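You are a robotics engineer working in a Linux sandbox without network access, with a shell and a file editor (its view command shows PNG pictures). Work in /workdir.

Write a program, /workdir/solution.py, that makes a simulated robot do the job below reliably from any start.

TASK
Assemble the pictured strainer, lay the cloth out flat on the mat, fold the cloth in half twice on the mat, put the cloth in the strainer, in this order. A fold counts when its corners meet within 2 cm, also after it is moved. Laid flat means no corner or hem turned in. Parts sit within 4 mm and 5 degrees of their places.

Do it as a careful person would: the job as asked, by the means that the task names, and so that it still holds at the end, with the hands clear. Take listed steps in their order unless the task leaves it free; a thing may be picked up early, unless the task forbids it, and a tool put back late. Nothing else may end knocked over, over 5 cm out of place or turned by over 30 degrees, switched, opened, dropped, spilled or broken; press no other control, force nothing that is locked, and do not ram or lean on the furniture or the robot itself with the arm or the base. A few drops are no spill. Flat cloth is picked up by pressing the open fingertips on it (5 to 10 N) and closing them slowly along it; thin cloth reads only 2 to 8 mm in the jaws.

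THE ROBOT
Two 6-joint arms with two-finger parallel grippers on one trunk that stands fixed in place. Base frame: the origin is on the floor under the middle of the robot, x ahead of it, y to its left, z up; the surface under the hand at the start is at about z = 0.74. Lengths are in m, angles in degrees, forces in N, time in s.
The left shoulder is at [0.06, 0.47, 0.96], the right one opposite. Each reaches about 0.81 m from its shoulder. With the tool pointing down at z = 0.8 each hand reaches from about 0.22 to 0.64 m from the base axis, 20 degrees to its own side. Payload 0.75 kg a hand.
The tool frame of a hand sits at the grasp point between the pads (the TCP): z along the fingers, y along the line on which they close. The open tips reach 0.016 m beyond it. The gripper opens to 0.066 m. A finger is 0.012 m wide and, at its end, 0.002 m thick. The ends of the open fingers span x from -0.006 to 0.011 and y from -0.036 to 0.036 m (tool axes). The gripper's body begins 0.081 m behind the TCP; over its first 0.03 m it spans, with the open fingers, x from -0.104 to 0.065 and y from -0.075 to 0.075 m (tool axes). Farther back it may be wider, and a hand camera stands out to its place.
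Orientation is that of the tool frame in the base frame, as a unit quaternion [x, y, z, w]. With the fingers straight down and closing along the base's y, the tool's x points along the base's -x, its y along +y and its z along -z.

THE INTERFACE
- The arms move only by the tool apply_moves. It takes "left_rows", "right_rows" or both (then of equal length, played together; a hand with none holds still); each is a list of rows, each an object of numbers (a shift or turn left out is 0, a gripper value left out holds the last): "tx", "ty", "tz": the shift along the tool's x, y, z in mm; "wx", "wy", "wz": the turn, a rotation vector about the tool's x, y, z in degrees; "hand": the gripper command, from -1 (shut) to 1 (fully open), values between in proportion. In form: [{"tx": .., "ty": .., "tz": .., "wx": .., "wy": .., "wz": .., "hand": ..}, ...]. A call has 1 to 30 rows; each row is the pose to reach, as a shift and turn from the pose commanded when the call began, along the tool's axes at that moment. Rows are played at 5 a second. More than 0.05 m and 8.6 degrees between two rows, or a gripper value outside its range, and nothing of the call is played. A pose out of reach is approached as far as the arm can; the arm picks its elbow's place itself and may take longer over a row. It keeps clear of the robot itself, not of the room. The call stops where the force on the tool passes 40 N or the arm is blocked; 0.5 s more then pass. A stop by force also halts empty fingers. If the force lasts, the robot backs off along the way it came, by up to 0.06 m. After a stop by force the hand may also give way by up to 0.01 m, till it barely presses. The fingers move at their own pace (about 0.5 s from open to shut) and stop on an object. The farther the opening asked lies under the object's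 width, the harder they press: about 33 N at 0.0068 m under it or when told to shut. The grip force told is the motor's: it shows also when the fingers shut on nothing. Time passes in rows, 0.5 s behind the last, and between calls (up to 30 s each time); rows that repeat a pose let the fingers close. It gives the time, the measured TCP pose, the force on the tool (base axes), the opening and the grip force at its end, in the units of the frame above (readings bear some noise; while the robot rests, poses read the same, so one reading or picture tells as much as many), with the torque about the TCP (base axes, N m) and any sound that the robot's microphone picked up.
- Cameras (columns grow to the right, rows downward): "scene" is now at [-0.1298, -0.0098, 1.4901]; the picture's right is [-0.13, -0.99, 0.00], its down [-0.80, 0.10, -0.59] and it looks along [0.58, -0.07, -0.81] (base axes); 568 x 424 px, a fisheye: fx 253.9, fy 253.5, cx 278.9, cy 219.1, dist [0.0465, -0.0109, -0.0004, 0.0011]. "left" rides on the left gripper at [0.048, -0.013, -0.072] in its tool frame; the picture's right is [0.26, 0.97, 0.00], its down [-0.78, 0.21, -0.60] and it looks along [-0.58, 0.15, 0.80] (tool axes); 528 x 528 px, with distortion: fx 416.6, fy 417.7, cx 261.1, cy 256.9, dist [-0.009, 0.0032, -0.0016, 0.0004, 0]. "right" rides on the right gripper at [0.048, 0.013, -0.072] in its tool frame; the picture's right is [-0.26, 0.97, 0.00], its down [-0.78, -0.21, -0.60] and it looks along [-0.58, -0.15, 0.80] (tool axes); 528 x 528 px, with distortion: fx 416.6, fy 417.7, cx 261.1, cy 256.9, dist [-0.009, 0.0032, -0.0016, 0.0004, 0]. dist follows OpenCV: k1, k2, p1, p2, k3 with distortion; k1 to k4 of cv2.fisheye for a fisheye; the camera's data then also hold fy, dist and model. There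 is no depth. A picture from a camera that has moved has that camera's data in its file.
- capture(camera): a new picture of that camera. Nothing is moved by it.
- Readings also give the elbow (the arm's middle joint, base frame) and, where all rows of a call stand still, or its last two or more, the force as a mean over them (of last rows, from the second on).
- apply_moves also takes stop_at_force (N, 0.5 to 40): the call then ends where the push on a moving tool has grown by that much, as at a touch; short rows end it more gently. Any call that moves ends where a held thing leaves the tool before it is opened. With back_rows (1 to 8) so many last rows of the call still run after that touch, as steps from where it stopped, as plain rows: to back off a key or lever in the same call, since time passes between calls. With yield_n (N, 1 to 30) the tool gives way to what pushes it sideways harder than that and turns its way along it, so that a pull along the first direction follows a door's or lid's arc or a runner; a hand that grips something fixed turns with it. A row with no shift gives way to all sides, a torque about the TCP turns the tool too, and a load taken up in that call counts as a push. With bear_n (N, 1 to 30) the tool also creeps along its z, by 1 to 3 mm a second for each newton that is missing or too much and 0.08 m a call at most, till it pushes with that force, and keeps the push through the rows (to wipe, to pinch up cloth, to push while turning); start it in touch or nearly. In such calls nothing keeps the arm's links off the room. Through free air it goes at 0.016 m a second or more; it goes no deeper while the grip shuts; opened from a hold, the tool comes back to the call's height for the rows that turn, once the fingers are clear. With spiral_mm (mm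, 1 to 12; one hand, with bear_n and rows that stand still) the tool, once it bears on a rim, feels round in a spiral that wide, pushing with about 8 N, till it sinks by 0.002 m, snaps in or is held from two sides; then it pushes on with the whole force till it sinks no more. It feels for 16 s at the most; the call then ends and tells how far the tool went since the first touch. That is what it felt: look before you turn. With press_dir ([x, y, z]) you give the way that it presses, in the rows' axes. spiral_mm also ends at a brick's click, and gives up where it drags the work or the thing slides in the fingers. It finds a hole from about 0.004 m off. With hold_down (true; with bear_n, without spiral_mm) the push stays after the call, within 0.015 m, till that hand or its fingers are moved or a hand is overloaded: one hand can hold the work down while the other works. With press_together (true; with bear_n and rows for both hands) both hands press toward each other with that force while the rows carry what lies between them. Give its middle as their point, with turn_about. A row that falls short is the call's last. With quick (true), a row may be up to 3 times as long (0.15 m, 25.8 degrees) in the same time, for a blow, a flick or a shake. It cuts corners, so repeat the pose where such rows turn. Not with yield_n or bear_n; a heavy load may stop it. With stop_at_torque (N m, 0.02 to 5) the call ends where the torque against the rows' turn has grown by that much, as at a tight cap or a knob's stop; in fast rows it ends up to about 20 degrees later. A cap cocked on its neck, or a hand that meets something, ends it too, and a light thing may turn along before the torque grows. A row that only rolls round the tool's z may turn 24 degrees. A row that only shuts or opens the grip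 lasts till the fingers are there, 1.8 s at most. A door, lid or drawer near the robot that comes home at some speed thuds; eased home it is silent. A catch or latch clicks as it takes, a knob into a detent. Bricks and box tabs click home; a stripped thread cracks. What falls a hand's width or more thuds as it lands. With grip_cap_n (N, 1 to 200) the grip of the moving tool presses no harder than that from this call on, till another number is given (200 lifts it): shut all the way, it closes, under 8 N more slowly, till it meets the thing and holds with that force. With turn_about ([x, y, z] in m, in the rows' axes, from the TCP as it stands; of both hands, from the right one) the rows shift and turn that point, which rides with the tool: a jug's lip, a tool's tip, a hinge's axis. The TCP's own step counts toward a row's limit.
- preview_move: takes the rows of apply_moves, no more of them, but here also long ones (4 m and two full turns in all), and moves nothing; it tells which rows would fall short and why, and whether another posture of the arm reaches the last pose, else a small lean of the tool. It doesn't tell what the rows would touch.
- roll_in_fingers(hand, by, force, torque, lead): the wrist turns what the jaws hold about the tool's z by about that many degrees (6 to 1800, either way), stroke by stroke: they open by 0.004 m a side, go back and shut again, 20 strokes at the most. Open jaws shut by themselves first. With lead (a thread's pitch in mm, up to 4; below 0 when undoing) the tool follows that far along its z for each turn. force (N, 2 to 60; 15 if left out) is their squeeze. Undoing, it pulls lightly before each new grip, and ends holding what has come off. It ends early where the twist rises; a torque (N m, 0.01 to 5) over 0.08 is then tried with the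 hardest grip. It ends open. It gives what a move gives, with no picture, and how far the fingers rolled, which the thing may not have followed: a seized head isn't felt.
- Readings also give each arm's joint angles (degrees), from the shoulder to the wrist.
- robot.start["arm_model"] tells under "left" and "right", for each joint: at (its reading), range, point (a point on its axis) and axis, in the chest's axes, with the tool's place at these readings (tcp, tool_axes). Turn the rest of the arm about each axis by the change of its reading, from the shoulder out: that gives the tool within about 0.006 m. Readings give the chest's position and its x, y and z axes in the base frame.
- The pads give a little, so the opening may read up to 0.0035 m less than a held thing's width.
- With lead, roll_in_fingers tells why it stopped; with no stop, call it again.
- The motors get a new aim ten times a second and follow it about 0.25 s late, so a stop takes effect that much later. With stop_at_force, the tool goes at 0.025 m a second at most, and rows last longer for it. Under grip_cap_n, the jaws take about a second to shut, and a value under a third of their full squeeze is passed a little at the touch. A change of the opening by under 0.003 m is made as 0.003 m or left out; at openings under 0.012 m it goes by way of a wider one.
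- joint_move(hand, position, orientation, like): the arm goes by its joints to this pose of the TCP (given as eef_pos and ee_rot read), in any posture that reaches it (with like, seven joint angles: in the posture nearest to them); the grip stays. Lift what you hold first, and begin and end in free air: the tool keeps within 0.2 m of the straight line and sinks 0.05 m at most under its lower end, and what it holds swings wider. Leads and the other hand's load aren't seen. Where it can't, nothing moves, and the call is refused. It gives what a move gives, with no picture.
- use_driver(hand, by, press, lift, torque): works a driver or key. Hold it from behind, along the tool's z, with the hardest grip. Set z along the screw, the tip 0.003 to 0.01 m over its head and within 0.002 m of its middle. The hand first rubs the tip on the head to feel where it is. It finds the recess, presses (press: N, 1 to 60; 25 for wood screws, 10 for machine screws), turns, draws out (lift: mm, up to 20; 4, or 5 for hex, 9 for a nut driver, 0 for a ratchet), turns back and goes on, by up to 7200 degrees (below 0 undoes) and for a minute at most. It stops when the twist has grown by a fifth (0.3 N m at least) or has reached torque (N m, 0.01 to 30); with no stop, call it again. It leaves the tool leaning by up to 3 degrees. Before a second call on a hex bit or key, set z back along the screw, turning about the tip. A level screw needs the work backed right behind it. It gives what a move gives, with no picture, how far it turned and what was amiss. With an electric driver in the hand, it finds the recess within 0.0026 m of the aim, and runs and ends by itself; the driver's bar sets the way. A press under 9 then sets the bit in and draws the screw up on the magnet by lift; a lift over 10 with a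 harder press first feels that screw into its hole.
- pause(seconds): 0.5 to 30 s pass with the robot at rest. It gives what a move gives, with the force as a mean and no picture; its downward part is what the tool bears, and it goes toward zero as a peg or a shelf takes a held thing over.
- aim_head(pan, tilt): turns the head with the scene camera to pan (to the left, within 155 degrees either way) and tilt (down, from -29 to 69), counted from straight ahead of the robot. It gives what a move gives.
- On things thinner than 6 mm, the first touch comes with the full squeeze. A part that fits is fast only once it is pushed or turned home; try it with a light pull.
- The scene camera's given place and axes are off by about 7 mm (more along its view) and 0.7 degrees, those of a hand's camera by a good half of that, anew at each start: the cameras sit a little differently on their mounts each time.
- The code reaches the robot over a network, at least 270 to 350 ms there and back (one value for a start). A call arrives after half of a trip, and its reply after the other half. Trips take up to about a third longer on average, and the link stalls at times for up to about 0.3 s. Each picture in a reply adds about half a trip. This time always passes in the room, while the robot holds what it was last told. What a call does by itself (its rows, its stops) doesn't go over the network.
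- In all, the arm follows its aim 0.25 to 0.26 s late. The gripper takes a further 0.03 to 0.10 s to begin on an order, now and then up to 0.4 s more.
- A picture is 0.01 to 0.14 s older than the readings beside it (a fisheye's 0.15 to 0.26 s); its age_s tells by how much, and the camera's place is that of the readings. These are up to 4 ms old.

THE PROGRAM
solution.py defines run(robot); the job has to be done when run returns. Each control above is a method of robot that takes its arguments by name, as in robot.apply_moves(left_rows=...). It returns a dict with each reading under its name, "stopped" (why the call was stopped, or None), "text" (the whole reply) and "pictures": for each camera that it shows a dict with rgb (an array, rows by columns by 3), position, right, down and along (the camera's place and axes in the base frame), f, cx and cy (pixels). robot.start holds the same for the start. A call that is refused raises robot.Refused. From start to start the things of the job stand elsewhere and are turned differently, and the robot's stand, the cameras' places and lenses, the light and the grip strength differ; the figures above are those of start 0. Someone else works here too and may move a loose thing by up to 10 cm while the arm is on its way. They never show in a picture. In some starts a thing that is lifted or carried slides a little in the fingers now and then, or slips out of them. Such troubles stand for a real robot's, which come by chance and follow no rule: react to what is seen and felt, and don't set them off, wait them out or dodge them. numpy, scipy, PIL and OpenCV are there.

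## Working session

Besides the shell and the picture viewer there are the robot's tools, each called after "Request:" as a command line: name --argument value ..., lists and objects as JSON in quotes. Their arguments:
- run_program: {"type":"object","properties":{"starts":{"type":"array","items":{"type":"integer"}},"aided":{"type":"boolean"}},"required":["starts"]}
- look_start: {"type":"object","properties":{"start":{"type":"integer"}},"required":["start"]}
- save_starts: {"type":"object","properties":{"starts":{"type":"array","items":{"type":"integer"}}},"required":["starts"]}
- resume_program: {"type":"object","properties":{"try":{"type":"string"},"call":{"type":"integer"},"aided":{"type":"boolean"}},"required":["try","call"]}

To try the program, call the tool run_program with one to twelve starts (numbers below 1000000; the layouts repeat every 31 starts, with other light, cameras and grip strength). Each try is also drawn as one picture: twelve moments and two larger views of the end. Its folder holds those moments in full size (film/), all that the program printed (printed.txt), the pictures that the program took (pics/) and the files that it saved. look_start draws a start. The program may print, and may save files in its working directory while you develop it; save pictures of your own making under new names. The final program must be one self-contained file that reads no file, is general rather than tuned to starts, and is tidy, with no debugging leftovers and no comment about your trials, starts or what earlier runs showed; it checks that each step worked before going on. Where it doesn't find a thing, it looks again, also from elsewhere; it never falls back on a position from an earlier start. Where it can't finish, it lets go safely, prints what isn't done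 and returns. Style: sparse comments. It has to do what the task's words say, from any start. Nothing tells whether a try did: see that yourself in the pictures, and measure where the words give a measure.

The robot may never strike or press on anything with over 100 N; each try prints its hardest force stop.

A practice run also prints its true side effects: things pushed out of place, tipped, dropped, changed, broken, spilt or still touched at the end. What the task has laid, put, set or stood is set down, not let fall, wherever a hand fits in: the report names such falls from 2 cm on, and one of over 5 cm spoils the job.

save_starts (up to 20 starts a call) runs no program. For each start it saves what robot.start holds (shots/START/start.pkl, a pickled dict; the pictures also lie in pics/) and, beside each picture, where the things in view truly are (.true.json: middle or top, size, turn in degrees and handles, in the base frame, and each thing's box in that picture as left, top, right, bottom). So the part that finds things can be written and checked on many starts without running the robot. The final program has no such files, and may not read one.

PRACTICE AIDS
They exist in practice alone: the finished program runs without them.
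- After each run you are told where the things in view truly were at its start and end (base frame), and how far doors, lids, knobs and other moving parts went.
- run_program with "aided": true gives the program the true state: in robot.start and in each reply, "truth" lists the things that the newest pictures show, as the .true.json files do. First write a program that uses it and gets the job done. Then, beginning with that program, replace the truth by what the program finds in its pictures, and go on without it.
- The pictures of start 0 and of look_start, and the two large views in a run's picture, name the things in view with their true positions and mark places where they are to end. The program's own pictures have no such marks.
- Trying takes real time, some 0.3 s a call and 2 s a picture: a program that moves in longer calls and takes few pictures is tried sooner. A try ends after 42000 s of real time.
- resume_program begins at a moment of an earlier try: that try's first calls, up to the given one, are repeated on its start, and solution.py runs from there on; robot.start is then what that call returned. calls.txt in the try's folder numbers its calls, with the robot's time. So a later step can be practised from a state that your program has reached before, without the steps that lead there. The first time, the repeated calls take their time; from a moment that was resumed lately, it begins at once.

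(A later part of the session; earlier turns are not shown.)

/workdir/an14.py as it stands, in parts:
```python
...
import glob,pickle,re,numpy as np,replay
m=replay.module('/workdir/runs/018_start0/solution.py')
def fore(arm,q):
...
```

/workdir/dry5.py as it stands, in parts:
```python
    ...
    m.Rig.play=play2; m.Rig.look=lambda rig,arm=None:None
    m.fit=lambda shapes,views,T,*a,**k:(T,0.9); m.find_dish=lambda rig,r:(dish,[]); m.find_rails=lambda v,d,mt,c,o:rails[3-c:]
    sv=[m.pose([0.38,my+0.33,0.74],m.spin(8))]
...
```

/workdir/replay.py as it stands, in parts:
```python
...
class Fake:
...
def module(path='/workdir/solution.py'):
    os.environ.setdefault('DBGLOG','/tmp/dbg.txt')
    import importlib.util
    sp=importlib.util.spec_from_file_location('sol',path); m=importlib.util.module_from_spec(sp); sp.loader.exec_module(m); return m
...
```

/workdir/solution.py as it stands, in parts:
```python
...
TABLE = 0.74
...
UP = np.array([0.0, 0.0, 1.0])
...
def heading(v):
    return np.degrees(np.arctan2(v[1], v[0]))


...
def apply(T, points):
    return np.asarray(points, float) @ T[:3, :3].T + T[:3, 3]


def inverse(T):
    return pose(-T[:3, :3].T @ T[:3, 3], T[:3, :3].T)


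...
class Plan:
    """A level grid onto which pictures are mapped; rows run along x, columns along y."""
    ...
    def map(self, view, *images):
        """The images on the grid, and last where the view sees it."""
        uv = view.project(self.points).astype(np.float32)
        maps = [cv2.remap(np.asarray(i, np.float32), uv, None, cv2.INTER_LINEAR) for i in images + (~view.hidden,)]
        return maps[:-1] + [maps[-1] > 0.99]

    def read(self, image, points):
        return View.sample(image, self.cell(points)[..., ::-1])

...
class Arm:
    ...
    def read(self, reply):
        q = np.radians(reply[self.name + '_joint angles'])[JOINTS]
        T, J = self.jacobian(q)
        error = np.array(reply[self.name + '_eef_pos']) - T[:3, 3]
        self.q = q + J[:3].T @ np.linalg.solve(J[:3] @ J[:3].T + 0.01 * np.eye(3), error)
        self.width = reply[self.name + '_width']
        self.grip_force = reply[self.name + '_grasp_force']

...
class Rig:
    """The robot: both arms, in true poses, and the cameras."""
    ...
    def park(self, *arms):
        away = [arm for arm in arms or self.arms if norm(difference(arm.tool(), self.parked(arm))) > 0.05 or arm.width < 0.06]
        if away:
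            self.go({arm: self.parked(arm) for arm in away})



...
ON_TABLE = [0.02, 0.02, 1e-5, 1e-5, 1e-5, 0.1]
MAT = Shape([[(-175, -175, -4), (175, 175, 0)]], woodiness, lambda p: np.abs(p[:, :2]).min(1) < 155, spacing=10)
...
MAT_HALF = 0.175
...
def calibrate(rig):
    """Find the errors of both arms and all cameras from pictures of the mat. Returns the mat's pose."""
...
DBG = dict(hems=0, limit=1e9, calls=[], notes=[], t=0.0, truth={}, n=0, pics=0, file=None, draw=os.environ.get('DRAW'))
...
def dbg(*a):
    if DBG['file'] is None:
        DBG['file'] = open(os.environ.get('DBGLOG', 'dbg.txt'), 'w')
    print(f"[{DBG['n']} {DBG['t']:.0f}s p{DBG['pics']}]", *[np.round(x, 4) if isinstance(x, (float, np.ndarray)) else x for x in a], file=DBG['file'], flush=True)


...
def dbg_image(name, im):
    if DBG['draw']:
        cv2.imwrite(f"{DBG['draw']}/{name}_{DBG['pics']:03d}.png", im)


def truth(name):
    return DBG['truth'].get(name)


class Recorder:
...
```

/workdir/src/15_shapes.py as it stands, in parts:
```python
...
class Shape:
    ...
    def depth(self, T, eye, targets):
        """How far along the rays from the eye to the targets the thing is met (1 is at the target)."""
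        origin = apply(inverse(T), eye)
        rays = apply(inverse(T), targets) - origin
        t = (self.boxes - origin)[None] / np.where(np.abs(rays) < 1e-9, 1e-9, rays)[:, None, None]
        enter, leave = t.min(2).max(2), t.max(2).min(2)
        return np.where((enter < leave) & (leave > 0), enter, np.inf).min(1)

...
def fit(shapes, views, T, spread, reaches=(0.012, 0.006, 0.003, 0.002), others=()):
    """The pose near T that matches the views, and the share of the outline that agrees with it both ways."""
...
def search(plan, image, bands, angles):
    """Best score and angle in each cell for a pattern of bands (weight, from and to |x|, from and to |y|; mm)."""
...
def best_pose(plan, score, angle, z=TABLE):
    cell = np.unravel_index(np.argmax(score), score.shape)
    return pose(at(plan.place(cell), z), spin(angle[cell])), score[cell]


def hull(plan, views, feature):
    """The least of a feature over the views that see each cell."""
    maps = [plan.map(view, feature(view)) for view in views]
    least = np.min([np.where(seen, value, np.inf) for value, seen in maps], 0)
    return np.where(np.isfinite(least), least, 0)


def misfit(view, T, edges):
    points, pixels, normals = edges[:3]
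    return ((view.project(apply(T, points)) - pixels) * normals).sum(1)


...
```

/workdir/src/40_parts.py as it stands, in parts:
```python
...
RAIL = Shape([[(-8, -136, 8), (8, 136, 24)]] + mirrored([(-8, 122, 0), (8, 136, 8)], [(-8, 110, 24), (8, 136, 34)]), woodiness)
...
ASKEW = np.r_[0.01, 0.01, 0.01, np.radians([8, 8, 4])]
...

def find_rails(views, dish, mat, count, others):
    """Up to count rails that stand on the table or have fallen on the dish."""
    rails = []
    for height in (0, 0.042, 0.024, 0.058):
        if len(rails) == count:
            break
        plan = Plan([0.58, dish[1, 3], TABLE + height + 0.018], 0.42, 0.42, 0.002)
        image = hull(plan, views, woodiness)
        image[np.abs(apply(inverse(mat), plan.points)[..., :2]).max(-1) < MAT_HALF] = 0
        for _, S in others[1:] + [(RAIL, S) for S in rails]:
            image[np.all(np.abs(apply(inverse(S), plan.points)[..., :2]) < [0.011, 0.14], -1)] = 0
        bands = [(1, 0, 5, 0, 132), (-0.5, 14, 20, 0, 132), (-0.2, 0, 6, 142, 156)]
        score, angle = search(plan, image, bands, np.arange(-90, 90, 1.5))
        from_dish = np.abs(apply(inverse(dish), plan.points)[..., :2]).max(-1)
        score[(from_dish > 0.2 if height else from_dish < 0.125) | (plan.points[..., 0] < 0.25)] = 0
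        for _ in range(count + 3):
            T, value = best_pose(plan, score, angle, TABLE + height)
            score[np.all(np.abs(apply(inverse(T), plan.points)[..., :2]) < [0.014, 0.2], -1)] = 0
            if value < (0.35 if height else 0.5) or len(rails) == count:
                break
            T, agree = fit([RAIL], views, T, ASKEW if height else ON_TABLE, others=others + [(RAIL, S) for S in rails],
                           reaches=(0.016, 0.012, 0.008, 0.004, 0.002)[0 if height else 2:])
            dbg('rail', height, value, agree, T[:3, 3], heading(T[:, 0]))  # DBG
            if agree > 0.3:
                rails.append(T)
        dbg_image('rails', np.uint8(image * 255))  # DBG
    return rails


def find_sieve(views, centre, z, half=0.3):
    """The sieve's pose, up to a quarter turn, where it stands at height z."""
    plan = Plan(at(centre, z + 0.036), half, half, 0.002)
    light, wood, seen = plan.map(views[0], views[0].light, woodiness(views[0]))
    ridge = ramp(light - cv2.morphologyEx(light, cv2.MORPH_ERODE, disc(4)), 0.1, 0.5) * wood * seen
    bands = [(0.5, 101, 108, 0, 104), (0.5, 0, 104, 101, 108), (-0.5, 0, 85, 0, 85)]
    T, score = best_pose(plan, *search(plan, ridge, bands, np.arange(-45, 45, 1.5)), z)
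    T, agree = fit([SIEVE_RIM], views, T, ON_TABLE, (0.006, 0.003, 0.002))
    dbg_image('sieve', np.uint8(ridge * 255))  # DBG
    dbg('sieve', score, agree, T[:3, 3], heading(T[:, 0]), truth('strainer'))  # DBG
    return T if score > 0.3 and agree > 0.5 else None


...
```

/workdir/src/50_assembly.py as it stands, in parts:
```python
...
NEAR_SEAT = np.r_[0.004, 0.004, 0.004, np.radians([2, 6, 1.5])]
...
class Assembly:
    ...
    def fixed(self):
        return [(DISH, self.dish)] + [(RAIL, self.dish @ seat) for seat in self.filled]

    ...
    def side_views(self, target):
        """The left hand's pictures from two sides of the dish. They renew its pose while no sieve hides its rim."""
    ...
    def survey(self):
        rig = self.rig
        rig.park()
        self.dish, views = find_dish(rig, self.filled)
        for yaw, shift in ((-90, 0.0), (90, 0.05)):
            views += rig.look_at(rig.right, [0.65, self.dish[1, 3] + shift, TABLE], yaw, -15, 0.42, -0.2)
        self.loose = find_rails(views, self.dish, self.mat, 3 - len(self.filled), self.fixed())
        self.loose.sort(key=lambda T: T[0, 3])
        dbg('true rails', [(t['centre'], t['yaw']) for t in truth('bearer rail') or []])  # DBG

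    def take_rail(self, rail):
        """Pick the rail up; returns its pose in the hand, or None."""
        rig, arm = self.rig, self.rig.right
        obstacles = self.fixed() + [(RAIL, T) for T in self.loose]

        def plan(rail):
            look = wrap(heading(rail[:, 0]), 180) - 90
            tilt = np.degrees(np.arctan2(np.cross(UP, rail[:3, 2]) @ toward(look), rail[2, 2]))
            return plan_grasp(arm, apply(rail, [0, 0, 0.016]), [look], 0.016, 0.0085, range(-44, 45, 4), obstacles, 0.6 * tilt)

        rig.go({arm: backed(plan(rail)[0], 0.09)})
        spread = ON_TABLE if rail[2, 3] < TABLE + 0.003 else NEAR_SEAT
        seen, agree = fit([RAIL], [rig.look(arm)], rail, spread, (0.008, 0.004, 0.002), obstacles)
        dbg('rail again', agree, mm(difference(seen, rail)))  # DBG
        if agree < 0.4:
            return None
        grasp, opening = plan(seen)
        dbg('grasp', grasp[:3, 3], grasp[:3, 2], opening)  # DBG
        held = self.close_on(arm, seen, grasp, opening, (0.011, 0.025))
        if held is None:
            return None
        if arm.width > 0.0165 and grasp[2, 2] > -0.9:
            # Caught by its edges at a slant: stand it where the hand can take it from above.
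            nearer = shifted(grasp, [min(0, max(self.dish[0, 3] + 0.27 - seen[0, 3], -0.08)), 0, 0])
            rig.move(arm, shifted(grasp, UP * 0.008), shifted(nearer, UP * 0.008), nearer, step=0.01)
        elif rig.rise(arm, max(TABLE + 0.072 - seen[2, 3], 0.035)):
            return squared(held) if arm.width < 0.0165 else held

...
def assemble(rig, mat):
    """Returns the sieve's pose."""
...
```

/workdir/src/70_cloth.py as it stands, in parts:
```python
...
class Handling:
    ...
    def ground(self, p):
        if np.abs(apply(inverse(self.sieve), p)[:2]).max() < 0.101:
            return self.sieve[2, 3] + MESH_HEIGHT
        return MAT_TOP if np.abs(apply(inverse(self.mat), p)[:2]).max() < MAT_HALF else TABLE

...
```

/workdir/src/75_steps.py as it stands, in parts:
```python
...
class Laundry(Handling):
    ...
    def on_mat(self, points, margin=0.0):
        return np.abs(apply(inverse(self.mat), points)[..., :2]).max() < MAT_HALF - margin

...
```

```bash
cd /workdir && python3 - <<'E'
s=open('src/15_shapes.py').read()
i=s.index("def hull("); j=s.index("def misfit")
s=s[:i]+'''def hull(plan, views, feature, alike=()):
    """The least of a feature over the views that see each cell with none of the like things in their line of sight."""
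    least = np.full(plan.shape, np.inf)
    for view in views:
        value, seen = plan.map(view, feature(view))
        for shape, T in alike:
            check = seen & (value > 0.1)
            seen[check] = np.isinf(shape.depth(T, view.eye, plan.points[check]))
        least[seen] = np.minimum(least, value)[seen]
    return np.where(np.isfinite(least), least, 0)


'''+s[j:]
open('src/15_shapes.py','w').write(s)
p=open('src/40_parts.py').read()
i=p.index("def find_rails"); j=p.index("def find_sieve")
p=p[:i]+'''def rail_guesses(views, plan, alike, allowed, least):
    """Poses at which a long wooden bar shows at the plan's height, the likeliest first."""
    image = hull(plan, views, woodiness, alike)
    dbg_image(f'rails{plan.z:.3f}', np.uint8(image * 255))  # DBG
    bands = [(1, 0, 5, 0, 132), (-0.5, 14, 20, 0, 132), (-0.2, 0, 6, 142, 156)]
    score, angle = search(plan, image, bands, np.arange(-90, 90, 1.5))
    score[~allowed | (plan.points[..., 0] < 0.25)] = 0
    while score.max() > least:
        T = best_pose(plan, score, angle, plan.z - 0.018)[0]
        dbg('guess', score.max(), T[:3, 3], heading(T[:, 0]))  # DBG
        score[np.all(np.abs(apply(inverse(T), plan.points)[..., :2]) < [0.014, 0.2], -1)] = 0
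        yield T


def square_distance(T, points):
    return np.abs(apply(inverse(T), points)[..., :2]).max(-1)


def rails_on_table(views, dish, mat, count, others):
    plan = Plan([0.58, dish[1, 3], TABLE + 0.018], 0.42, 0.42, 0.002)
    rails = []
    for T in itertools.islice(rail_guesses(views, plan, [(MAT, mat)], square_distance(dish, plan.points) > 0.125, 0.45), count + 3):
        T, agree = fit([RAIL], views, T, ON_TABLE, (0.008, 0.004, 0.002), others + [(RAIL, S) for S in rails])
        dbg('rail', agree, T[:3, 3], heading(T[:, 0]))  # DBG
        if agree > 0.3 and square_distance(dish, apply(T, RAIL.points)).min() > 0.112:
            rails.append(T)
        if len(rails) == count:
            break
    return rails


def rail_on_dish(views, dish, mat, others):
    """A rail that has fallen on the dish, or None."""
    best = 0.3, None
    for height in (0.046, 0.058, 0.034, 0.022):
        plan = Plan(dish[:3, 3] + UP * (height + 0.018), 0.3, 0.3, 0.002)
        guesses = rail_guesses(views, plan, [(MAT, mat)] + others[1:], square_distance(dish, plan.points) < 0.19, 0.25)
        for T in itertools.islice(guesses, 2):
            T, agree = fit([RAIL], views, T, ASKEW, (0.016, 0.012, 0.008, 0.004, 0.002), others)
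            dbg('fallen', height, agree, T[:3, 3], heading(T[:, 0]), T[:3, 2])  # DBG
            best = max(best, (agree, T), key=lambda found: found[0])
    return best[1]


'''+p[j:]
open('src/40_parts.py','w').write(p)
a=open('src/50_assembly.py').read()
a=a.replace('''        self.loose = find_rails(views, self.dish, self.mat, 3 - len(self.filled), self.fixed())
        self.loose.sort(key=lambda T: T[0, 3])
''','''        self.loose = sorted(rails_on_table(views, self.dish, self.mat, 3 - len(self.filled), self.fixed()), key=lambda T: T[0, 3])
        if len(self.loose) + len(self.filled) < 3:
            rig.park(rig.right)
            views = views[:1] + self.side_views(self.dish[:3, 3] + UP * 0.05)
            fallen = rail_on_dish(views, self.dish, self.mat, self.fixed() + [(RAIL, T) for T in self.loose])
            self.loose[:0] = [] if fallen is None else [fallen]
''')
a=a.replace("MAT_TOP if np.abs(apply(inverse(self.mat), p)[:2]).max() < MAT_HALF else TABLE","MAT_TOP if square_distance(self.mat, p) < MAT_HALF else TABLE")
open('src/50_assembly.py','w').write(a)
for f in ('src/70_cloth.py','src/75_steps.py'):
    c=open(f).read()
    c=c.replace("np.abs(apply(inverse(self.mat), p)[:2]).max()","square_distance(self.mat, p)").replace("np.abs(apply(inverse(self.sieve), p)[:2]).max()","square_distance(self.sieve, p)").replace("np.abs(apply(inverse(self.mat), points)[..., :2]).max()","square_distance(self.mat, points).max()")
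    open(f,'w').write(c)
E
python3 build.py exp/e5.py; sed -i 's/m.find_rails=/m.rails_on_table=/' dry5.py
cat > t_rails.py <<'E'
import pickle,numpy as np,replay,sys,time
new=replay.module()
for run in sys.argv[1:]:
    old=replay.module('/workdir/runs/018_start0/solution.py'); last={}; n=[0]
    side=old.Assembly.side_views
    def spy2(self,t):
        last['v']=side(self,t); return last['v']
    old.Assembly.side_views=spy2
    orig=old.find_rails
    def spy(views,dish,mat,count,others):
        a=orig(views,dish,mat,count,others); n[0]+=1
        if n[0]>3: raise SystemExit
        allv=views+last.get('v',[])
        for v in allv: v.__class__=new.View
        o=[(new.DISH if s is old.DISH else new.RAIL,T) for s,T in others]; t=time.time()
        b=new.rails_on_table(views,dish,mat,count,o)
        if len(b)<count: b.append(new.rail_on_dish(views[:1]+last['v'],dish,mat,o+[(new.RAIL,T) for T in b]))
        for v in allv: v.__class__=old.View
        tm=np.array(old.truth('mat')[0]['top'])
        print(run,count,'new',[T is not None and np.round(T[:3,3]+T[:3,2]*.017,3).tolist() for T in b],'true',[np.round(new.apply(mat,np.array(t['centre'])-tm),3).tolist() for t in old.truth('bearer rail')],'%.1fs'%(time.time()-t),flush=True)
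        return a
    old.find_rails=spy
    fake=replay.Fake('runs/'+run)
    try:
        rig=old.Rig(old.Recorder(fake)); mat=old.calibrate(rig); old.assemble(rig,mat)
    except BaseException as e: print(repr(e))
E
timeout 560 python3 t_rails.py 018_start5 018_start6 018_start2 018_start4 018_start9 018_start0 018_start10 2>&1 | cut -c1-330
```

```text
018_start5 3 new [[0.554, -0.368, 0.757], [0.634, -0.395, 0.757], [0.709, -0.419, 0.757]] true [[0.554, -0.368, 0.757], [0.634, -0.395, 0.757], [0.709, -0.418, 0.757]] 0.8s
018_start5 1 new [False] true [[0.322, -0.379, 0.791], [0.397, -0.381, 0.791], [0.472, -0.381, 0.794]] 3.6s
018_start5 1 new [False] true [[0.322, -0.379, 0.791], [0.397, -0.381, 0.791], [0.472, -0.381, 0.794]] 3.6s
SystemExit()
018_start6 3 new [[0.614, -0.377, 0.757], [0.691, -0.323, 0.757], [0.562, -0.366, 0.757]] true [[0.564, -0.365, 0.757], [0.614, -0.376, 0.757], [0.693, -0.322, 0.757]] 0.8s
018_start6 3 new [[0.614, -0.377, 0.757], [0.691, -0.323, 0.757], [0.335, -0.369, 0.794]] true [[0.335, -0.368, 0.794], [0.614, -0.376, 0.757], [0.693, -0.322, 0.757]] 3.7s
018_start6 3 new [[0.691, -0.323, 0.757], [0.332, -0.369, 0.793]] true [[0.331, -0.368, 0.794], [0.372, -0.369, 0.798], [0.693, -0.322, 0.757]] 3.4s
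SystemExit()
018_start2 3 new [[0.611, -0.266, 0.757], [0.573, -0.295, 0.757], [0.693, -0.231, 0.757]] true [[0.573, -0.295, 0.757], [0.61, -0.266, 0.757], [0.692, -0.232, 0.757]] 0.8s
018_start2 3 new [[0.611, -0.266, 0.757], [0.693, -0.232, 0.757], [0.33, -0.273, 0.792]] true [[0.331, -0.272, 0.794], [0.61, -0.266, 0.757], [0.692, -0.232, 0.757]] 3.7s
018_start2 3 new [[0.693, -0.232, 0.757], [0.328, -0.273, 0.792]] true [[0.328, -0.272, 0.794], [0.368, -0.269, 0.798], [0.692, -0.232, 0.757]] 3.5s
SystemExit()
018_start4 3 new [[0.594, -0.291, 0.757], [0.543, -0.304, 0.757], [0.701, -0.354, 0.757]] true [[0.543, -0.303, 0.757], [0.594, -0.29, 0.757], [0.7, -0.352, 0.757]] 0.9s
018_start4 3 new [[0.594, -0.291, 0.757], [0.701, -0.353, 0.757], [0.317, -0.279, 0.792]] true [[0.317, -0.279, 0.794], [0.594, -0.29, 0.757], [0.7, -0.352, 0.757]] 3.8s
018_start4 3 new [[0.701, -0.353, 0.757], [0.318, -0.278, 0.792]] true [[0.317, -0.277, 0.794], [0.365, -0.278, 0.798], [0.7, -0.352, 0.757]] 3.8s
SystemExit()
018_start9 3 new [[0.612, -0.347, 0.757], [0.689, -0.304, 0.757], [0.554, -0.369, 0.757]] true [[0.557, -0.37, 0.757], [0.612, -0.347, 0.757], [0.69, -0.304, 0.757]] 1.0s
018_start9 3 new [[0.689, -0.304, 0.757], [0.612, -0.347, 0.757], [0.555, -0.369, 0.757]] true [[0.557, -0.37, 0.757], [0.612, -0.347, 0.757], [0.69, -0.304, 0.757]] 1.0s
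018_start9 2 new [[0.689, -0.304, 0.757], [0.614, -0.347, 0.757]] true [[0.333, -0.319, 0.791], [0.615, -0.346, 0.757], [0.69, -0.304, 0.757]] 0.9s
Refused('it found no way there; nothing moved')
018_start0 3 new [[0.574, -0.397, 0.757], [0.764, -0.446, 0.757], [0.665, -0.171, 0.757]] true [[0.575, -0.397, 0.757], [0.763, -0.444, 0.757], [0.665, -0.17, 0.757]] 1.0s
018_start0 1 new [[0.684, -0.448, 0.757]] true [[0.331, -0.372, 0.791], [0.684, -0.446, 0.757], [0.406, -0.372, 0.791]] 0.8s
018_start10 3 new [[0.626, -0.405, 0.757], [0.718, -0.414, 0.757], [0.552, -0.38, 0.757]] true [[0.553, -0.38, 0.757], [0.626, -0.405, 0.757], [0.718, -0.413, 0.757]] 1.0s
018_start10 2 new [[0.626, -0.405, 0.757], [0.718, -0.414, 0.757]] true [[0.324, -0.376, 0.791], [0.627, -0.404, 0.757], [0.718, -0.413, 0.757]] 0.9s
```

```bash
cd /workdir && python3 - <<'E'
s=open('t_rails.py').read().replace("new=replay.module()","import os; os.environ['DBGLOG']='/tmp/dbg2.txt'; new=replay.module(); new.dbg('x'); os.environ['DBGLOG']='/tmp/dbg.txt'").replace("n[0]>3","n[0]>2")
open('t_rails.py','w').write(s)
E
timeout 560 python3 t_rails.py 018_start5 2>&1 | cut -c1-330; tail -32 /tmp/dbg2.txt; grep "inspect\|side dish" runs/018_start5/dbg.txt | tail -4
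```

```text
018_start5 3 new [[0.554, -0.368, 0.757], [0.634, -0.395, 0.757], [0.709, -0.419, 0.757]] true [[0.554, -0.368, 0.757], [0.634, -0.395, 0.757], [0.709, -0.418, 0.757]] 0.9s
018_start5 1 new [False] true [[0.322, -0.379, 0.791], [0.397, -0.381, 0.791], [0.472, -0.381, 0.794]] 3.9s
SystemExit()
[0 0s p0] x
[0 0s p0] guess 1.0 [ 0.554  -0.3748  0.74  ] 1.5
[0 0s p0] rail 0.5229 [ 0.5535 -0.3683  0.74  ] 0.8385
[0 0s p0] guess 0.99976826 [ 0.634  -0.3968  0.74  ] -3.0
[0 0s p0] rail 0.9703 [ 0.6344 -0.3951  0.74  ] -3.059
[0 0s p0] guess 0.99807423 [ 0.71   -0.4228  0.74  ] 6.0
[0 0s p0] rail 0.9776 [ 0.709  -0.4194  0.74  ] 5.8066
[0 0s p0] guess 0.6875192 [ 0.492  -0.6988  0.74  ] -90.0
[0 0s p0] rail 0.0204 [ 0.5061 -0.6865  0.74  ] -90.4427
[0 0s p0] guess 0.65313756 [ 0.778  -0.7028  0.74  ] -90.0
[0 0s p0] rail 0.0377 [ 0.7806 -0.7026  0.74  ] -81.9295
[0 0s p0] guess 0.5599327 [ 0.396  -0.5068  0.74  ] -4.5
[0 0s p0] rail 0.0408 [ 0.3996 -0.5106  0.74  ] -0.5729
[0 0s p0] guess 0.53627425 [ 0.314  -0.5068  0.74  ] -4.5
[0 0s p0] rail 0.3333 [ 0.3172 -0.5043  0.74  ] -1.2881
[0 0s p0] guess 0.882671 [ 0.4654 -0.3548  0.786 ] 0.0
[0 0s p0] fallen 0.046 0.1444 [ 0.4724 -0.3775  0.7735] -0.6691 [ 0.1768 -0.0003  0.9842]
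[0 0s p0] guess 0.56512845 [ 0.2574 -0.5408  0.786 ] 0.0
[0 0s p0] fallen 0.046 0.0833 [ 0.2479 -0.5323  0.7851] 0.0405 [0.1269 0.0652 0.9898]
[0 0s p0] guess 0.5930537 [ 0.2594 -0.5408  0.798 ] 0.0
[0 0s p0] fallen 0.058 0.0294 [ 0.2599 -0.5397  0.7925] 4.3065 [0.2506 0.0459 0.967 ]
[0 0s p0] guess 0.41653273 [ 0.2734 -0.5688  0.798 ] 9.0
[0 0s p0] fallen 0.058 0.2093 [ 0.2507 -0.5759  0.7907] 5.4209 [0.0251 0.3931 0.9191]
[0 0s p0] guess 0.8974202 [ 0.4754 -0.3728  0.774 ] 0.0
[0 0s p0] fallen 0.034 0.1556 [ 0.4725 -0.3778  0.7735] -0.6702 [ 0.1727 -0.0002  0.985 ]
[0 0s p0] guess 0.56227726 [ 0.2554 -0.5408  0.774 ] 1.5
[0 0s p0] fallen 0.034 0.1043 [ 0.2636 -0.5425  0.7604] 8.4509 [0.0847 0.2768 0.9572]
[0 0s p0] guess 0.95114386 [ 0.4834 -0.3828  0.762 ] 0.0
[0 0s p0] fallen 0.022 0.1758 [ 0.4727 -0.378   0.7733] -0.6671 [ 0.164  -0.0002  0.9865]
[0 0s p0] guess 0.53120947 [ 0.2514 -0.5468  0.762 ] 0.0
[0 0s p0] fallen 0.022 0.1231 [ 0.2504 -0.595   0.7563] 0.4506 [0.2086 0.1874 0.9599]
[316 524s p58] side dish 2 0.735 [ 0.2 -0.4  0.   0.  -0.  -0.1]
[334 552s p60] side dish 2 0.8108 [ 0.   0.2  0.   0.  -0.   0. ]
[353 584s p62] side dish 2 0.8632 [ 0.4  0.1  0.   0.  -0.   0.3]
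[353 584s p62] inspect 0.2344 [  3.4  -3.1  -0.7  -0.2 -11.5  -0.4] 0.006
```

```bash
cd /workdir && python3 - <<'E'
p=open('src/40_parts.py').read()
p=p.replace('''    """Poses at which a long wooden bar shows at the plan's height, the likeliest first."""''','''    """Poses at which a long wooden bar shows at the plan's height, with their scores, the likeliest first."""''')
p=p.replace('''        T = best_pose(plan, score, angle, plan.z - 0.018)[0]
        dbg('guess', score.max(), T[:3, 3], heading(T[:, 0]))  # DBG
''','''        T, value = best_pose(plan, score, angle, plan.z - 0.018)
''').replace("        yield T\n","        yield T, value\n")
p=p.replace('''    for T in itertools.islice(rail_guesses(views, plan, [(MAT, mat)], square_distance(dish, plan.points) > 0.125, 0.45), count + 3):
''','''    guesses = rail_guesses(views, plan, [(MAT, mat)], square_distance(dish, plan.points) > 0.125, 0.45)
    for T, score in itertools.islice(guesses, count + 3):
''').replace("dbg('rail', agree,","dbg('rail', score, agree,")
p=p.replace("best = 0.3, None","best = 0.85, None").replace("for T in itertools.islice(guesses, 2):","for T, score in itertools.islice(guesses, 2):")
p=p.replace("dbg('fallen', height, agree,","dbg('fallen', height, score, agree,").replace("best = max(best, (agree, T), key=lambda found: found[0])","best = max(best, (score + agree, T), key=lambda found: found[0])")
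open('src/40_parts.py','w').write(p)
a=open('src/50_assembly.py').read()
a=a.replace('''        spread = ON_TABLE if rail[2, 3] < TABLE + 0.003 else NEAR_SEAT
''','''        spread, least = (ON_TABLE, 0.4) if rail[2, 3] < TABLE + 0.003 else (NEAR_SEAT, 0.1)
''').replace('''        if agree < 0.4:
            return None
        grasp''','''        if agree < least:
            return None
        grasp''')
open('src/50_assembly.py','w').write(a)
E
python3 build.py exp/e5.py; timeout 560 python3 t_rails.py 018_start5 018_start2 2>&1 | cut -c1-330; grep fallen /tmp/dbg2.txt | cut -c1-70; python3 dry5.py
```

```text
018_start5 3 new [[0.554, -0.368, 0.757], [0.634, -0.395, 0.757], [0.709, -0.419, 0.757]] true [[0.554, -0.368, 0.757], [0.634, -0.395, 0.757], [0.709, -0.418, 0.757]] 0.9s
018_start5 1 new [[0.475, -0.378, 0.79]] true [[0.322, -0.379, 0.791], [0.397, -0.381, 0.791], [0.472, -0.381, 0.794]] 3.9s
SystemExit()
018_start2 3 new [[0.611, -0.266, 0.757], [0.573, -0.295, 0.757], [0.693, -0.231, 0.757]] true [[0.573, -0.295, 0.757], [0.61, -0.266, 0.757], [0.692, -0.232, 0.757]] 0.9s
018_start2 3 new [[0.611, -0.266, 0.757], [0.693, -0.232, 0.757], [0.33, -0.273, 0.792]] true [[0.331, -0.272, 0.794], [0.61, -0.266, 0.757], [0.692, -0.232, 0.757]] 4.1s
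SystemExit()
[0 0s p0] fallen 0.046 0.882671 0.1444 [ 0.4724 -0.3775  0.7735] -0.66
[0 0s p0] fallen 0.046 0.56512845 0.0833 [ 0.2479 -0.5323  0.7851] 0.0
[0 0s p0] fallen 0.058 0.5930537 0.0294 [ 0.2599 -0.5397  0.7925] 4.30
[0 0s p0] fallen 0.058 0.41653273 0.2093 [ 0.2507 -0.5759  0.7907] 5.4
[0 0s p0] fallen 0.034 0.8974202 0.1556 [ 0.4725 -0.3778  0.7735] -0.6
[0 0s p0] fallen 0.034 0.56227726 0.1043 [ 0.2636 -0.5425  0.7604] 8.4
[0 0s p0] fallen 0.022 0.95114386 0.1758 [ 0.4727 -0.378   0.7733] -0.
[0 0s p0] fallen 0.022 0.53120947 0.1231 [ 0.2504 -0.595   0.7563] 0.4
[0 0s p0] fallen 0.046 0.9717431 0.386 [ 0.3397 -0.2729  0.778 ] -0.06
[0 0s p0] fallen 0.046 0.37277988 0.1818 [ 0.3072 -0.4689  0.7684] -7.
[0 0s p0] fallen 0.058 0.37439007 0.1834 [ 0.2571 -0.4603  0.7865] 16.
[0 0s p0] fallen 0.058 0.3395666 0.0806 [ 0.2627 -0.4735  0.7979] -32.
[0 0s p0] fallen 0.034 0.98019004 0.3628 [ 0.3396 -0.2729  0.7779] -0.
[0 0s p0] fallen 0.034 0.41855356 0.1608 [ 0.3145 -0.4433  0.7745] -6.
[0 0s p0] fallen 0.022 0.98908263 0.3784 [ 0.3395 -0.273   0.7778] 0.0
[0 0s p0] fallen 0.022 0.3469522 0.1603 [ 0.3557 -0.4477  0.7611] 9.79
-0.05 [478] {'jump': np.float64(0.40579110431231635), 'gap': np.float64(0.03926633012924836)} 1.4111835956573486
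retries [11]
0.1 [461] {'jump': np.float64(0.273442557330013), 'gap': np.float64(0.018341650373188613)} 1.4266142845153809
retries [11]
```

Request:
run_program --starts '[0,1,2,3,4,5,6,7,8,9,10,11]' --aided true

```text
start 0: the program ran to its end; ended at 1300 s after 644 calls; force stops 0; side effects: none; picture: runs/019_start0/film.png
truly, at the start (base frame, m): bearer rail middle [0.568, -0.399, 0.757], turned -91.0 degrees; bearer rail middle [0.756, -0.447, 0.757], turned -93.0 degrees; bearer rail middle [0.659, -0.173, 0.757], turned -86.0 degrees; strainer middle [0.387, 0.274, 0.758], turned -86.0 degrees; cloth middle [0.605, 0.208, 0.757], its own corners [[0.647, 0.301, 0.741], [0.632, 0.202, 0.741], [0.604, 0.084, 0.748], [0.618, 0.283, 0.747]], 27% lying open; mat top [0.453, -0.05, 0.744], turned 90.0 degrees; strain sieve top [0.387, 0.274, 0.751], turned -86.0 degrees; stoneware dish middle [0.398, -0.375, 0.765], turned -90.0 degrees
truly, at the end (base frame, m): bearer rail middle [0.324, -0.376, 0.791], turned -90.0 degrees; bearer rail middle [0.473, -0.376, 0.791], turned -90.0 degrees; bearer rail middle [0.398, -0.376, 0.791], turned -90.0 degrees; strainer middle [0.398, -0.376, 0.809], turned -90.0 degrees; cloth middle [0.385, -0.342, 0.816], its own corners [[0.301, -0.475, 0.829], [0.339, -0.452, 0.83], [0.531, -0.272, 0.822], [0.451, -0.33, 0.803]], 41% lying open; mat top [0.453, -0.05, 0.744], turned 90.0 degrees; strain sieve top [0.398, -0.376, 0.802], turned -90.0 degrees; stoneware dish middle [0.398, -0.375, 0.765], turned -90.0 degrees

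start 1: the program ran to its end; ended at 1280 s after 744 calls; force stops 0; side effects: none; picture: runs/019_start1/film.png
truly, at the start (base frame, m): bearer rail middle [0.558, -0.252, 0.757], turned -96.0 degrees; bearer rail middle [0.716, -0.315, 0.757], turned -87.0 degrees; bearer rail middle [0.633, -0.25, 0.757], turned -81.0 degrees; strainer middle [0.381, 0.395, 0.758], turned -84.0 degrees; cloth middle [0.584, 0.402, 0.755], its own corners [[0.677, 0.468, 0.742], [0.644, 0.372, 0.741], [0.53, 0.336, 0.741], [0.572, 0.469, 0.774]], 31% lying open; mat top [0.453, 0.1, 0.744], turned 90.0 degrees; strain sieve top [0.381, 0.395, 0.751], turned -84.0 degrees
truly, at the end (base frame, m): bearer rail middle [0.323, -0.225, 0.791], turned -90.0 degrees; bearer rail middle [0.473, -0.225, 0.791], turned -90.0 degrees; bearer rail middle [0.398, -0.225, 0.791], turned -90.0 degrees; strainer middle [0.399, -0.224, 0.809], turned -90.0 degrees; cloth middle [0.431, 0.238, 0.753], its own corners [[0.414, 0.368, 0.744], [0.344, 0.226, 0.75], [0.361, 0.32, 0.741], [0.38, 0.111, 0.755]], 32% lying open; mat top [0.453, 0.1, 0.744], turned 90.0 degrees; strain sieve top [0.399, -0.224, 0.802], turned -90.0 degrees; stoneware dish middle [0.398, -0.225, 0.765], turned -90.0 degrees

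start 2: the program ran to its end; ended at 1290 s after 595 calls; force stops 0; side effects: none; picture: runs/019_start2/film.png
truly, at the start (base frame, m): bearer rail middle [0.565, -0.299, 0.757], turned -91.0 degrees; bearer rail middle [0.603, -0.27, 0.757], turned -90.0 degrees; bearer rail middle [0.685, -0.237, 0.757], turned -92.0 degrees; strainer middle [0.386, 0.444, 0.758], turned -179.0 degrees; cloth middle [0.571, 0.336, 0.757], its own corners [[0.643, 0.421, 0.741], [0.642, 0.331, 0.744], [0.532, 0.228, 0.742], [0.58, 0.382, 0.762]], 27% lying open; mat top [0.453, 0.05, 0.744], turned 90.0 degrees; strain sieve top [0.386, 0.444, 0.751], turned -179.0 degrees; stoneware dish middle [0.398, -0.275, 0.765], turned -90.0 degrees; leaflet middle [0.794, 0.161, 0.873], turned -94.0 degrees
truly, at the end (base frame, m): bearer rail middle [0.323, -0.275, 0.791], turned -90.0 degrees; bearer rail middle [0.398, -0.276, 0.791], turned -90.0 degrees; bearer rail middle [0.473, -0.275, 0.791], turned -90.0 degrees; strainer middle [0.397, -0.275, 0.809], turned 90.0 degrees; cloth middle [0.462, 0.092, 0.749], its own corners [[0.38, -0.076, 0.745], [0.515, 0.024, 0.749], [0.553, 0.233, 0.742], [0.377, 0.141, 0.75]], 76% lying open; mat top [0.453, 0.05, 0.744], turned 90.0 degrees; strain sieve top [0.397, -0.275, 0.802], turned -90.0 degrees; stoneware dish middle [0.398, -0.275, 0.765], turned -90.0 degrees

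start 3: the program ran to its end; ended at 1256 s after 587 calls; force stops 0; side effects: none; picture: runs/019_start3/film.png
truly, at the start (base frame, m): bearer rail middle [0.552, -0.363, 0.757], turned -89.0 degrees; bearer rail middle [0.601, -0.381, 0.757], turned -90.0 degrees; bearer rail middle [0.692, -0.368, 0.757], turned -91.0 degrees; strainer middle [0.378, 0.307, 0.758], turned 7.0 degrees; cloth middle [0.599, 0.244, 0.757], its own corners [[0.668, 0.329, 0.741], [0.64, 0.242, 0.741], [0.576, 0.154, 0.741], [0.602, 0.232, 0.781]], 29% lying open; mat top [0.453, -0.05, 0.744], turned 90.0 degrees; strain sieve top [0.378, 0.307, 0.751], turned 7.0 degrees
truly, at the end (base frame, m): bearer rail middle [0.324, -0.376, 0.791], turned -90.0 degrees; bearer rail middle [0.398, -0.376, 0.791], turned -90.0 degrees; bearer rail middle [0.473, -0.376, 0.791], turned -90.0 degrees; strainer middle [0.399, -0.376, 0.809], turned -90.0 degrees; cloth middle [0.5, -0.023, 0.755], its own corners [[0.437, -0.041, 0.745], [0.555, -0.168, 0.745], [0.415, -0.008, 0.747], [0.501, 0.126, 0.747]], 41% lying open; mat top [0.453, -0.05, 0.744], turned 90.0 degrees; strain sieve top [0.399, -0.376, 0.802], turned -90.0 degrees; stoneware dish middle [0.398, -0.375, 0.765], turned -90.0 degrees
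FAILED the cloth could not be laid flat

start 4: the program ran to its end; ended at 1278 s after 623 calls; force stops 0; side effects: none; picture: runs/019_start4/film.png
truly, at the start (base frame, m): bearer rail middle [0.549, -0.298, 0.757], turned -89.0 degrees; bearer rail middle [0.6, -0.284, 0.757], turned -87.0 degrees; bearer rail middle [0.706, -0.346, 0.757], turned -76.0 degrees; strainer middle [0.381, 0.453, 0.758], turned 7.0 degrees; cloth middle [0.604, 0.359, 0.758], its own corners [[0.682, 0.435, 0.741], [0.678, 0.334, 0.741], [0.567, 0.3, 0.741], [0.618, 0.408, 0.765]], 28% lying open; mat top [0.453, 0.05, 0.744], turned 90.0 degrees; strain sieve top [0.381, 0.453, 0.751], turned 7.0 degrees; stoneware dish middle [0.398, -0.275, 0.765], turned -90.0 degrees; leaflet middle [0.728, 0.028, 0.873], turned -90.0 degrees
truly, at the end (base frame, m): bearer rail middle [0.323, -0.275, 0.791], turned -90.0 degrees; bearer rail middle [0.398, -0.275, 0.791], turned -90.0 degrees; bearer rail middle [0.473, -0.275, 0.791], turned -90.0 degrees; strainer middle [0.398, -0.276, 0.809], turned -90.0 degrees; cloth middle [0.509, 0.085, 0.754], its own corners [[0.515, 0.245, 0.775], [0.453, 0.086, 0.757], [0.49, -0.068, 0.752], [0.53, 0.093, 0.745]], 32% lying open; mat top [0.453, 0.05, 0.744], turned 90.0 degrees; strain sieve top [0.398, -0.276, 0.802], turned -90.0 degrees; stoneware dish middle [0.398, -0.275, 0.765], turned -90.0 degrees

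start 5: the program ran to its end; ended at 1290 s after 758 calls; force stops 0; side effects: none; picture: runs/019_start5/film.png
truly, at the start (base frame, m): bearer rail middle [0.554, -0.361, 0.757], turned -89.0 degrees; bearer rail middle [0.635, -0.387, 0.757], turned -93.0 degrees; bearer rail middle [0.71, -0.41, 0.757], turned 96.0 degrees; strainer middle [0.372, 0.295, 0.758], turned -94.0 degrees; cloth middle [0.617, 0.239, 0.763], its own corners [[0.661, 0.328, 0.741], [0.643, 0.229, 0.741], [0.601, 0.123, 0.746], [0.646, 0.312, 0.765]], 22% lying open; mat top [0.453, -0.05, 0.744], turned 90.0 degrees; strain sieve top [0.372, 0.295, 0.751], turned -94.0 degrees; stoneware dish middle [0.398, -0.375, 0.765], turned -90.0 degrees
truly, at the end (base frame, m): bearer rail middle [0.324, -0.373, 0.791], turned -90.0 degrees; bearer rail middle [0.399, -0.374, 0.791], turned -90.0 degrees; bearer rail middle [0.474, -0.374, 0.791], turned 90.0 degrees; strainer middle [0.398, -0.373, 0.809], turned -90.0 degrees; cloth middle [0.469, 0.01, 0.751], its own corners [[0.378, 0.037, 0.749], [0.528, 0.06, 0.745], [0.34, 0.001, 0.745], [0.55, -0.126, 0.751]], 50% lying open; mat top [0.453, -0.05, 0.744], turned 90.0 degrees; strain sieve top [0.398, -0.373, 0.802], turned -90.0 degrees; stoneware dish middle [0.399, -0.375, 0.765], turned -90.0 degrees

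start 6: the program ran to its end; ended at 1355 s after 731 calls; force stops 0; side effects: none; picture: runs/019_start6/film.png
truly, at the start (base frame, m): bearer rail middle [0.553, -0.373, 0.757], turned -87.0 degrees; bearer rail middle [0.603, -0.385, 0.757], turned -89.0 degrees; bearer rail middle [0.682, -0.332, 0.757], turned -92.0 degrees; strainer middle [0.375, 0.323, 0.758], turned 84.0 degrees; cloth middle [0.613, 0.262, 0.758], its own corners [[0.685, 0.328, 0.741], [0.648, 0.24, 0.741], [0.573, 0.196, 0.749], [0.603, 0.341, 0.757]], 23% lying open; mat top [0.453, -0.05, 0.744], turned 90.0 degrees; strain sieve top [0.375, 0.323, 0.751], turned 84.0 degrees; stoneware dish middle [0.398, -0.375, 0.765], turned -90.0 degrees
truly, at the end (base frame, m): bearer rail middle [0.323, -0.375, 0.791], turned -90.0 degrees; bearer rail middle [0.398, -0.375, 0.791], turned -90.0 degrees; bearer rail middle [0.473, -0.376, 0.791], turned -90.0 degrees; strainer middle [0.398, -0.376, 0.809], turned 89.0 degrees; cloth middle [0.394, -0.381, 0.814], its own corners [[0.469, -0.328, 0.809], [0.462, -0.329, 0.803], [0.458, -0.356, 0.803], [0.446, -0.366, 0.805]], 21% lying open; mat top [0.453, -0.05, 0.744], turned 90.0 degrees; strain sieve top [0.398, -0.376, 0.802], turned -91.0 degrees; stoneware dish middle [0.398, -0.375, 0.765], turned -90.0 degrees

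start 7: the program ran to its end; ended at 1263 s after 622 calls; force stops 0; side effects: none; picture: runs/019_start7/film.png
truly, at the start (base frame, m): bearer rail middle [0.557, -0.435, 0.757], turned -92.0 degrees; bearer rail middle [0.603, -0.37, 0.757], turned -90.0 degrees; bearer rail middle [0.653, -0.29, 0.757], turned -98.0 degrees; strainer middle [0.385, 0.282, 0.758], turned -84.0 degrees; cloth middle [0.596, 0.262, 0.756], its own corners [[0.646, 0.353, 0.741], [0.627, 0.245, 0.741], [0.562, 0.154, 0.741], [0.618, 0.323, 0.742]], 25% lying open; mat top [0.453, -0.05, 0.744], turned 90.0 degrees; strain sieve top [0.385, 0.282, 0.751], turned -84.0 degrees; stoneware dish middle [0.398, -0.375, 0.765], turned -90.0 degrees
truly, at the end (base frame, m): bearer rail middle [0.323, -0.376, 0.791], turned -90.0 degrees; bearer rail middle [0.398, -0.376, 0.791], turned -90.0 degrees; bearer rail middle [0.473, -0.376, 0.791], turned -90.0 degrees; strainer middle [0.397, -0.376, 0.809], turned -90.0 degrees; cloth middle [0.374, -0.065, 0.749], its own corners [[0.455, -0.228, 0.745], [0.514, 0.036, 0.745], [0.284, 0.076, 0.745], [0.29, -0.167, 0.762]], 76% lying open; mat top [0.453, -0.05, 0.744], turned 90.0 degrees; strain sieve top [0.397, -0.376, 0.802], turned -90.0 degrees
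FAILED the cloth could not be laid flat

start 8: the program did not end by itself; ended at 1202 s after 700 calls; force stops 0; side effects: strain cloth is still touched; picture: runs/019_start8/film.png
truly, at the start (base frame, m): bearer rail middle [0.551, -0.399, 0.757], turned -88.0 degrees; bearer rail middle [0.601, -0.373, 0.757], turned -92.0 degrees; bearer rail middle [0.677, -0.373, 0.757], turned -80.0 degrees; strainer middle [0.381, 0.253, 0.758], turned -94.0 degrees; cloth middle [0.566, 0.271, 0.756], its own corners [[0.646, 0.341, 0.741], [0.645, 0.252, 0.747], [0.518, 0.185, 0.741], [0.494, 0.319, 0.783]], 31% lying open; mat top [0.453, -0.05, 0.744], turned 90.0 degrees; strain sieve top [0.381, 0.253, 0.751], turned -94.0 degrees; stoneware dish middle [0.398, -0.375, 0.765], turned -90.0 degrees
truly, at the end (base frame, m): bearer rail middle [0.322, -0.377, 0.791], turned -90.0 degrees; bearer rail middle [0.398, -0.377, 0.791], turned -90.0 degrees; bearer rail middle [0.473, -0.374, 0.791], turned -90.0 degrees; strainer middle [0.397, -0.375, 0.809], turned -90.0 degrees; cloth middle [0.431, -0.047, 0.748], its own corners [[0.336, 0.086, 0.755], [0.556, 0.085, 0.762], [0.559, -0.18, 0.752], [0.333, -0.174, 0.752]], 85% lying open; mat top [0.453, -0.05, 0.744], turned 90.0 degrees; strain sieve top [0.397, -0.375, 0.802], turned -90.0 degrees; stoneware dish middle [0.397, -0.375, 0.765], turned -90.0 degrees; leaflet middle [0.776, -0.007, 0.873], turned -92.0 degrees

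start 9: the program ran to its end; ended at 1218 s after 598 calls; force stops 0; side effects: none; picture: runs/019_start9/film.png
truly, at the start (base frame, m): bearer rail middle [0.545, -0.376, 0.757], turned -92.0 degrees; bearer rail middle [0.601, -0.354, 0.757], turned -83.0 degrees; bearer rail middle [0.679, -0.311, 0.757], turned 91.0 degrees; strainer middle [0.392, 0.32, 0.758], turned -93.0 degrees; cloth middle [0.601, 0.298, 0.757], its own corners [[0.647, 0.389, 0.741], [0.63, 0.29, 0.741], [0.591, 0.186, 0.766], [0.613, 0.357, 0.742]], 27% lying open; mat top [0.453, 0.0, 0.744], turned 90.0 degrees; strain sieve top [0.392, 0.32, 0.751], turned -93.0 degrees
truly, at the end (base frame, m): bearer rail middle [0.322, -0.325, 0.791], turned -90.0 degrees; bearer rail middle [0.397, -0.326, 0.791], turned -90.0 degrees; bearer rail middle [0.471, -0.326, 0.791], turned 90.0 degrees; strainer middle [0.396, -0.326, 0.809], turned -90.0 degrees; cloth middle [0.397, 0.019, 0.749], its own corners [[0.516, 0.162, 0.746], [0.296, 0.135, 0.745], [0.296, -0.119, 0.745], [0.5, -0.083, 0.745]], 79% lying open; mat top [0.453, 0.0, 0.744], turned 90.0 degrees; strain sieve top [0.396, -0.326, 0.802], turned -90.0 degrees; stoneware dish middle [0.396, -0.325, 0.765], turned -90.0 degrees
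FAILED the cloth could not be laid flat

start 10: the program ran to its end; ended at 1120 s after 530 calls; force stops 0; side effects: none; picture: runs/019_start10/film.png
truly, at the start (base frame, m): bearer rail middle [0.553, -0.378, 0.757], turned -89.0 degrees; bearer rail middle [0.626, -0.403, 0.757], turned -81.0 degrees; bearer rail middle [0.718, -0.412, 0.757], turned 87.0 degrees; strainer middle [0.389, 0.314, 0.758], turned 0.0 degrees; cloth middle [0.626, 0.264, 0.758], its own corners [[0.682, 0.347, 0.741], [0.649, 0.247, 0.741], [0.588, 0.17, 0.761], [0.64, 0.342, 0.743]], 25% lying open; mat top [0.453, -0.05, 0.744], turned 90.0 degrees; strain sieve top [0.389, 0.314, 0.751], turned 0.0 degrees
truly, at the end (base frame, m): bearer rail middle [0.323, -0.375, 0.791], turned -90.0 degrees; bearer rail middle [0.398, -0.376, 0.791], turned -90.0 degrees; bearer rail middle [0.473, -0.374, 0.791], turned 90.0 degrees; strainer middle [0.397, -0.375, 0.809], turned -90.0 degrees; cloth middle [0.414, -0.054, 0.747], its own corners [[0.334, 0.089, 0.747], [0.537, 0.071, 0.745], [0.533, -0.197, 0.746], [0.3, -0.152, 0.763]], 83% lying open; mat top [0.453, -0.05, 0.744], turned 90.0 degrees; strain sieve top [0.397, -0.375, 0.802], turned -90.0 degrees; stoneware dish middle [0.398, -0.375, 0.765], turned -90.0 degrees
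FAILED the cloth could not be laid flat

start 11: the program ran to its end; ended at 1256 s after 718 calls; force stops 0; side effects: none; picture: runs/019_start11/film.png
truly, at the start (base frame, m): bearer rail middle [0.549, -0.353, 0.757], turned 88.0 degrees; bearer rail middle [0.602, -0.261, 0.757], turned -95.0 degrees; bearer rail middle [0.673, -0.314, 0.757], turned -93.0 degrees; strainer middle [0.38, 0.384, 0.758], turned -85.0 degrees; cloth middle [0.59, 0.355, 0.762], its own corners [[0.643, 0.438, 0.741], [0.619, 0.343, 0.741], [0.57, 0.251, 0.743], [0.612, 0.408, 0.742]], 23% lying open; mat top [0.453, 0.05, 0.744], turned 90.0 degrees; strain sieve top [0.38, 0.384, 0.751], turned -85.0 degrees; stoneware dish middle [0.398, -0.275, 0.765], turned -90.0 degrees
truly, at the end (base frame, m): bearer rail middle [0.321, -0.275, 0.791], turned 90.0 degrees; bearer rail middle [0.396, -0.274, 0.791], turned -91.0 degrees; bearer rail middle [0.471, -0.274, 0.791], turned -90.0 degrees; strainer middle [0.396, -0.274, 0.809], turned -90.0 degrees; cloth middle [0.387, 0.25, 0.755], its own corners [[0.426, 0.385, 0.779], [0.424, 0.348, 0.742], [0.425, 0.163, 0.754], [0.418, 0.142, 0.755]], 29% lying open; mat top [0.453, 0.05, 0.744], turned 90.0 degrees; strain sieve top [0.396, -0.274, 0.802], turned -90.0 degrees; stoneware dish middle [0.396, -0.275, 0.765], turned -90.0 degrees
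```

```bash
cd /workdir; ls runs/019_start8; tail -5 runs/019_start8/dbg.txt | cut -c1-300; cat runs/019_start8/printed.txt | tail; tail -3 runs/019_start8/calls.txt; for d in runs/019_*; do echo $d $(grep -c "eased 0.023" $d/dbg.txt) $(grep -m1 STATE $d/dbg.txt | cut -c1-18) $(grep cpu $d/dbg.txt); done
```

```text
calls.txt
dbg.txt
film
film.png
pics
printed.txt
solution.py
[688 1158s p124] hem 7.5476 6.1395 [3, 28] [array([0.5292, 0.0917]), array([ 0.5203, -0.1654])]
[695 1174s p124] pressed [('left', array([ 1.4, -0. ,  0.8, -0.2, -0.3, -0.1]), [2.5, -2.5, 9.7], array([ 0. ,  1. , -0.1]), 4), ('right', array([ 0.8, -0.1,  0.6,  0.5,  0.1, -0.4]), [1.8, 1.1, 10.8], array([0., 1., 0.]), 0)]
[696 1178s p124] pinched [('left', 0.0027, array([1.2, 2.6, 2.5])), ('right', 0.0089, array([-1.6, -0.3,  0.9]))] [40, 40]
[699 1193s p124] curtain open 0.1 top 1.032 [[581, 137, 273], [598, 140, 33], [588, -118, 19], [577, -126, 267]] sides [241 259 248 263]
[699 1193s p124] [2.4, 8.9]
698 1182.3 s apply_moves
699 1193.3 s pause
700 1202.2 s apply_moves
runs/019_start0 11 [305 460s p70] STA [644 1300s p126] cpu 106.8969
runs/019_start1 25 [512 703s p95] STA [744 1279s p131] cpu 69.0397
runs/019_start10 7 [231 364s p54] STA [530 1118s p90] cpu 85.7807
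runs/019_start11 21 [458 640s p92] STA [718 1255s p129] cpu 98.9983
runs/019_start2 4 [200 320s p49] STA [595 1289s p113] cpu 117.3729
runs/019_start3 7 [275 432s p60] STA [587 1254s p95] cpu 101.3783
runs/019_start4 7 [250 376s p58] STA [623 1277s p117] cpu 122.1585
runs/019_start5 23 [549 756s p104] ST [758 1288s p127] cpu 66.0392
runs/019_start6 21 [430 590s p87] STA [731 1355s p137] cpu 94.9541
runs/019_start7 8 [280 420s p63] STA [622 1261s p105] cpu 79.6374
runs/019_start8 18 [445 600s p89] STA
runs/019_start9 9 [275 412s p63] STA [598 1216s p103] cpu 103.5348
```

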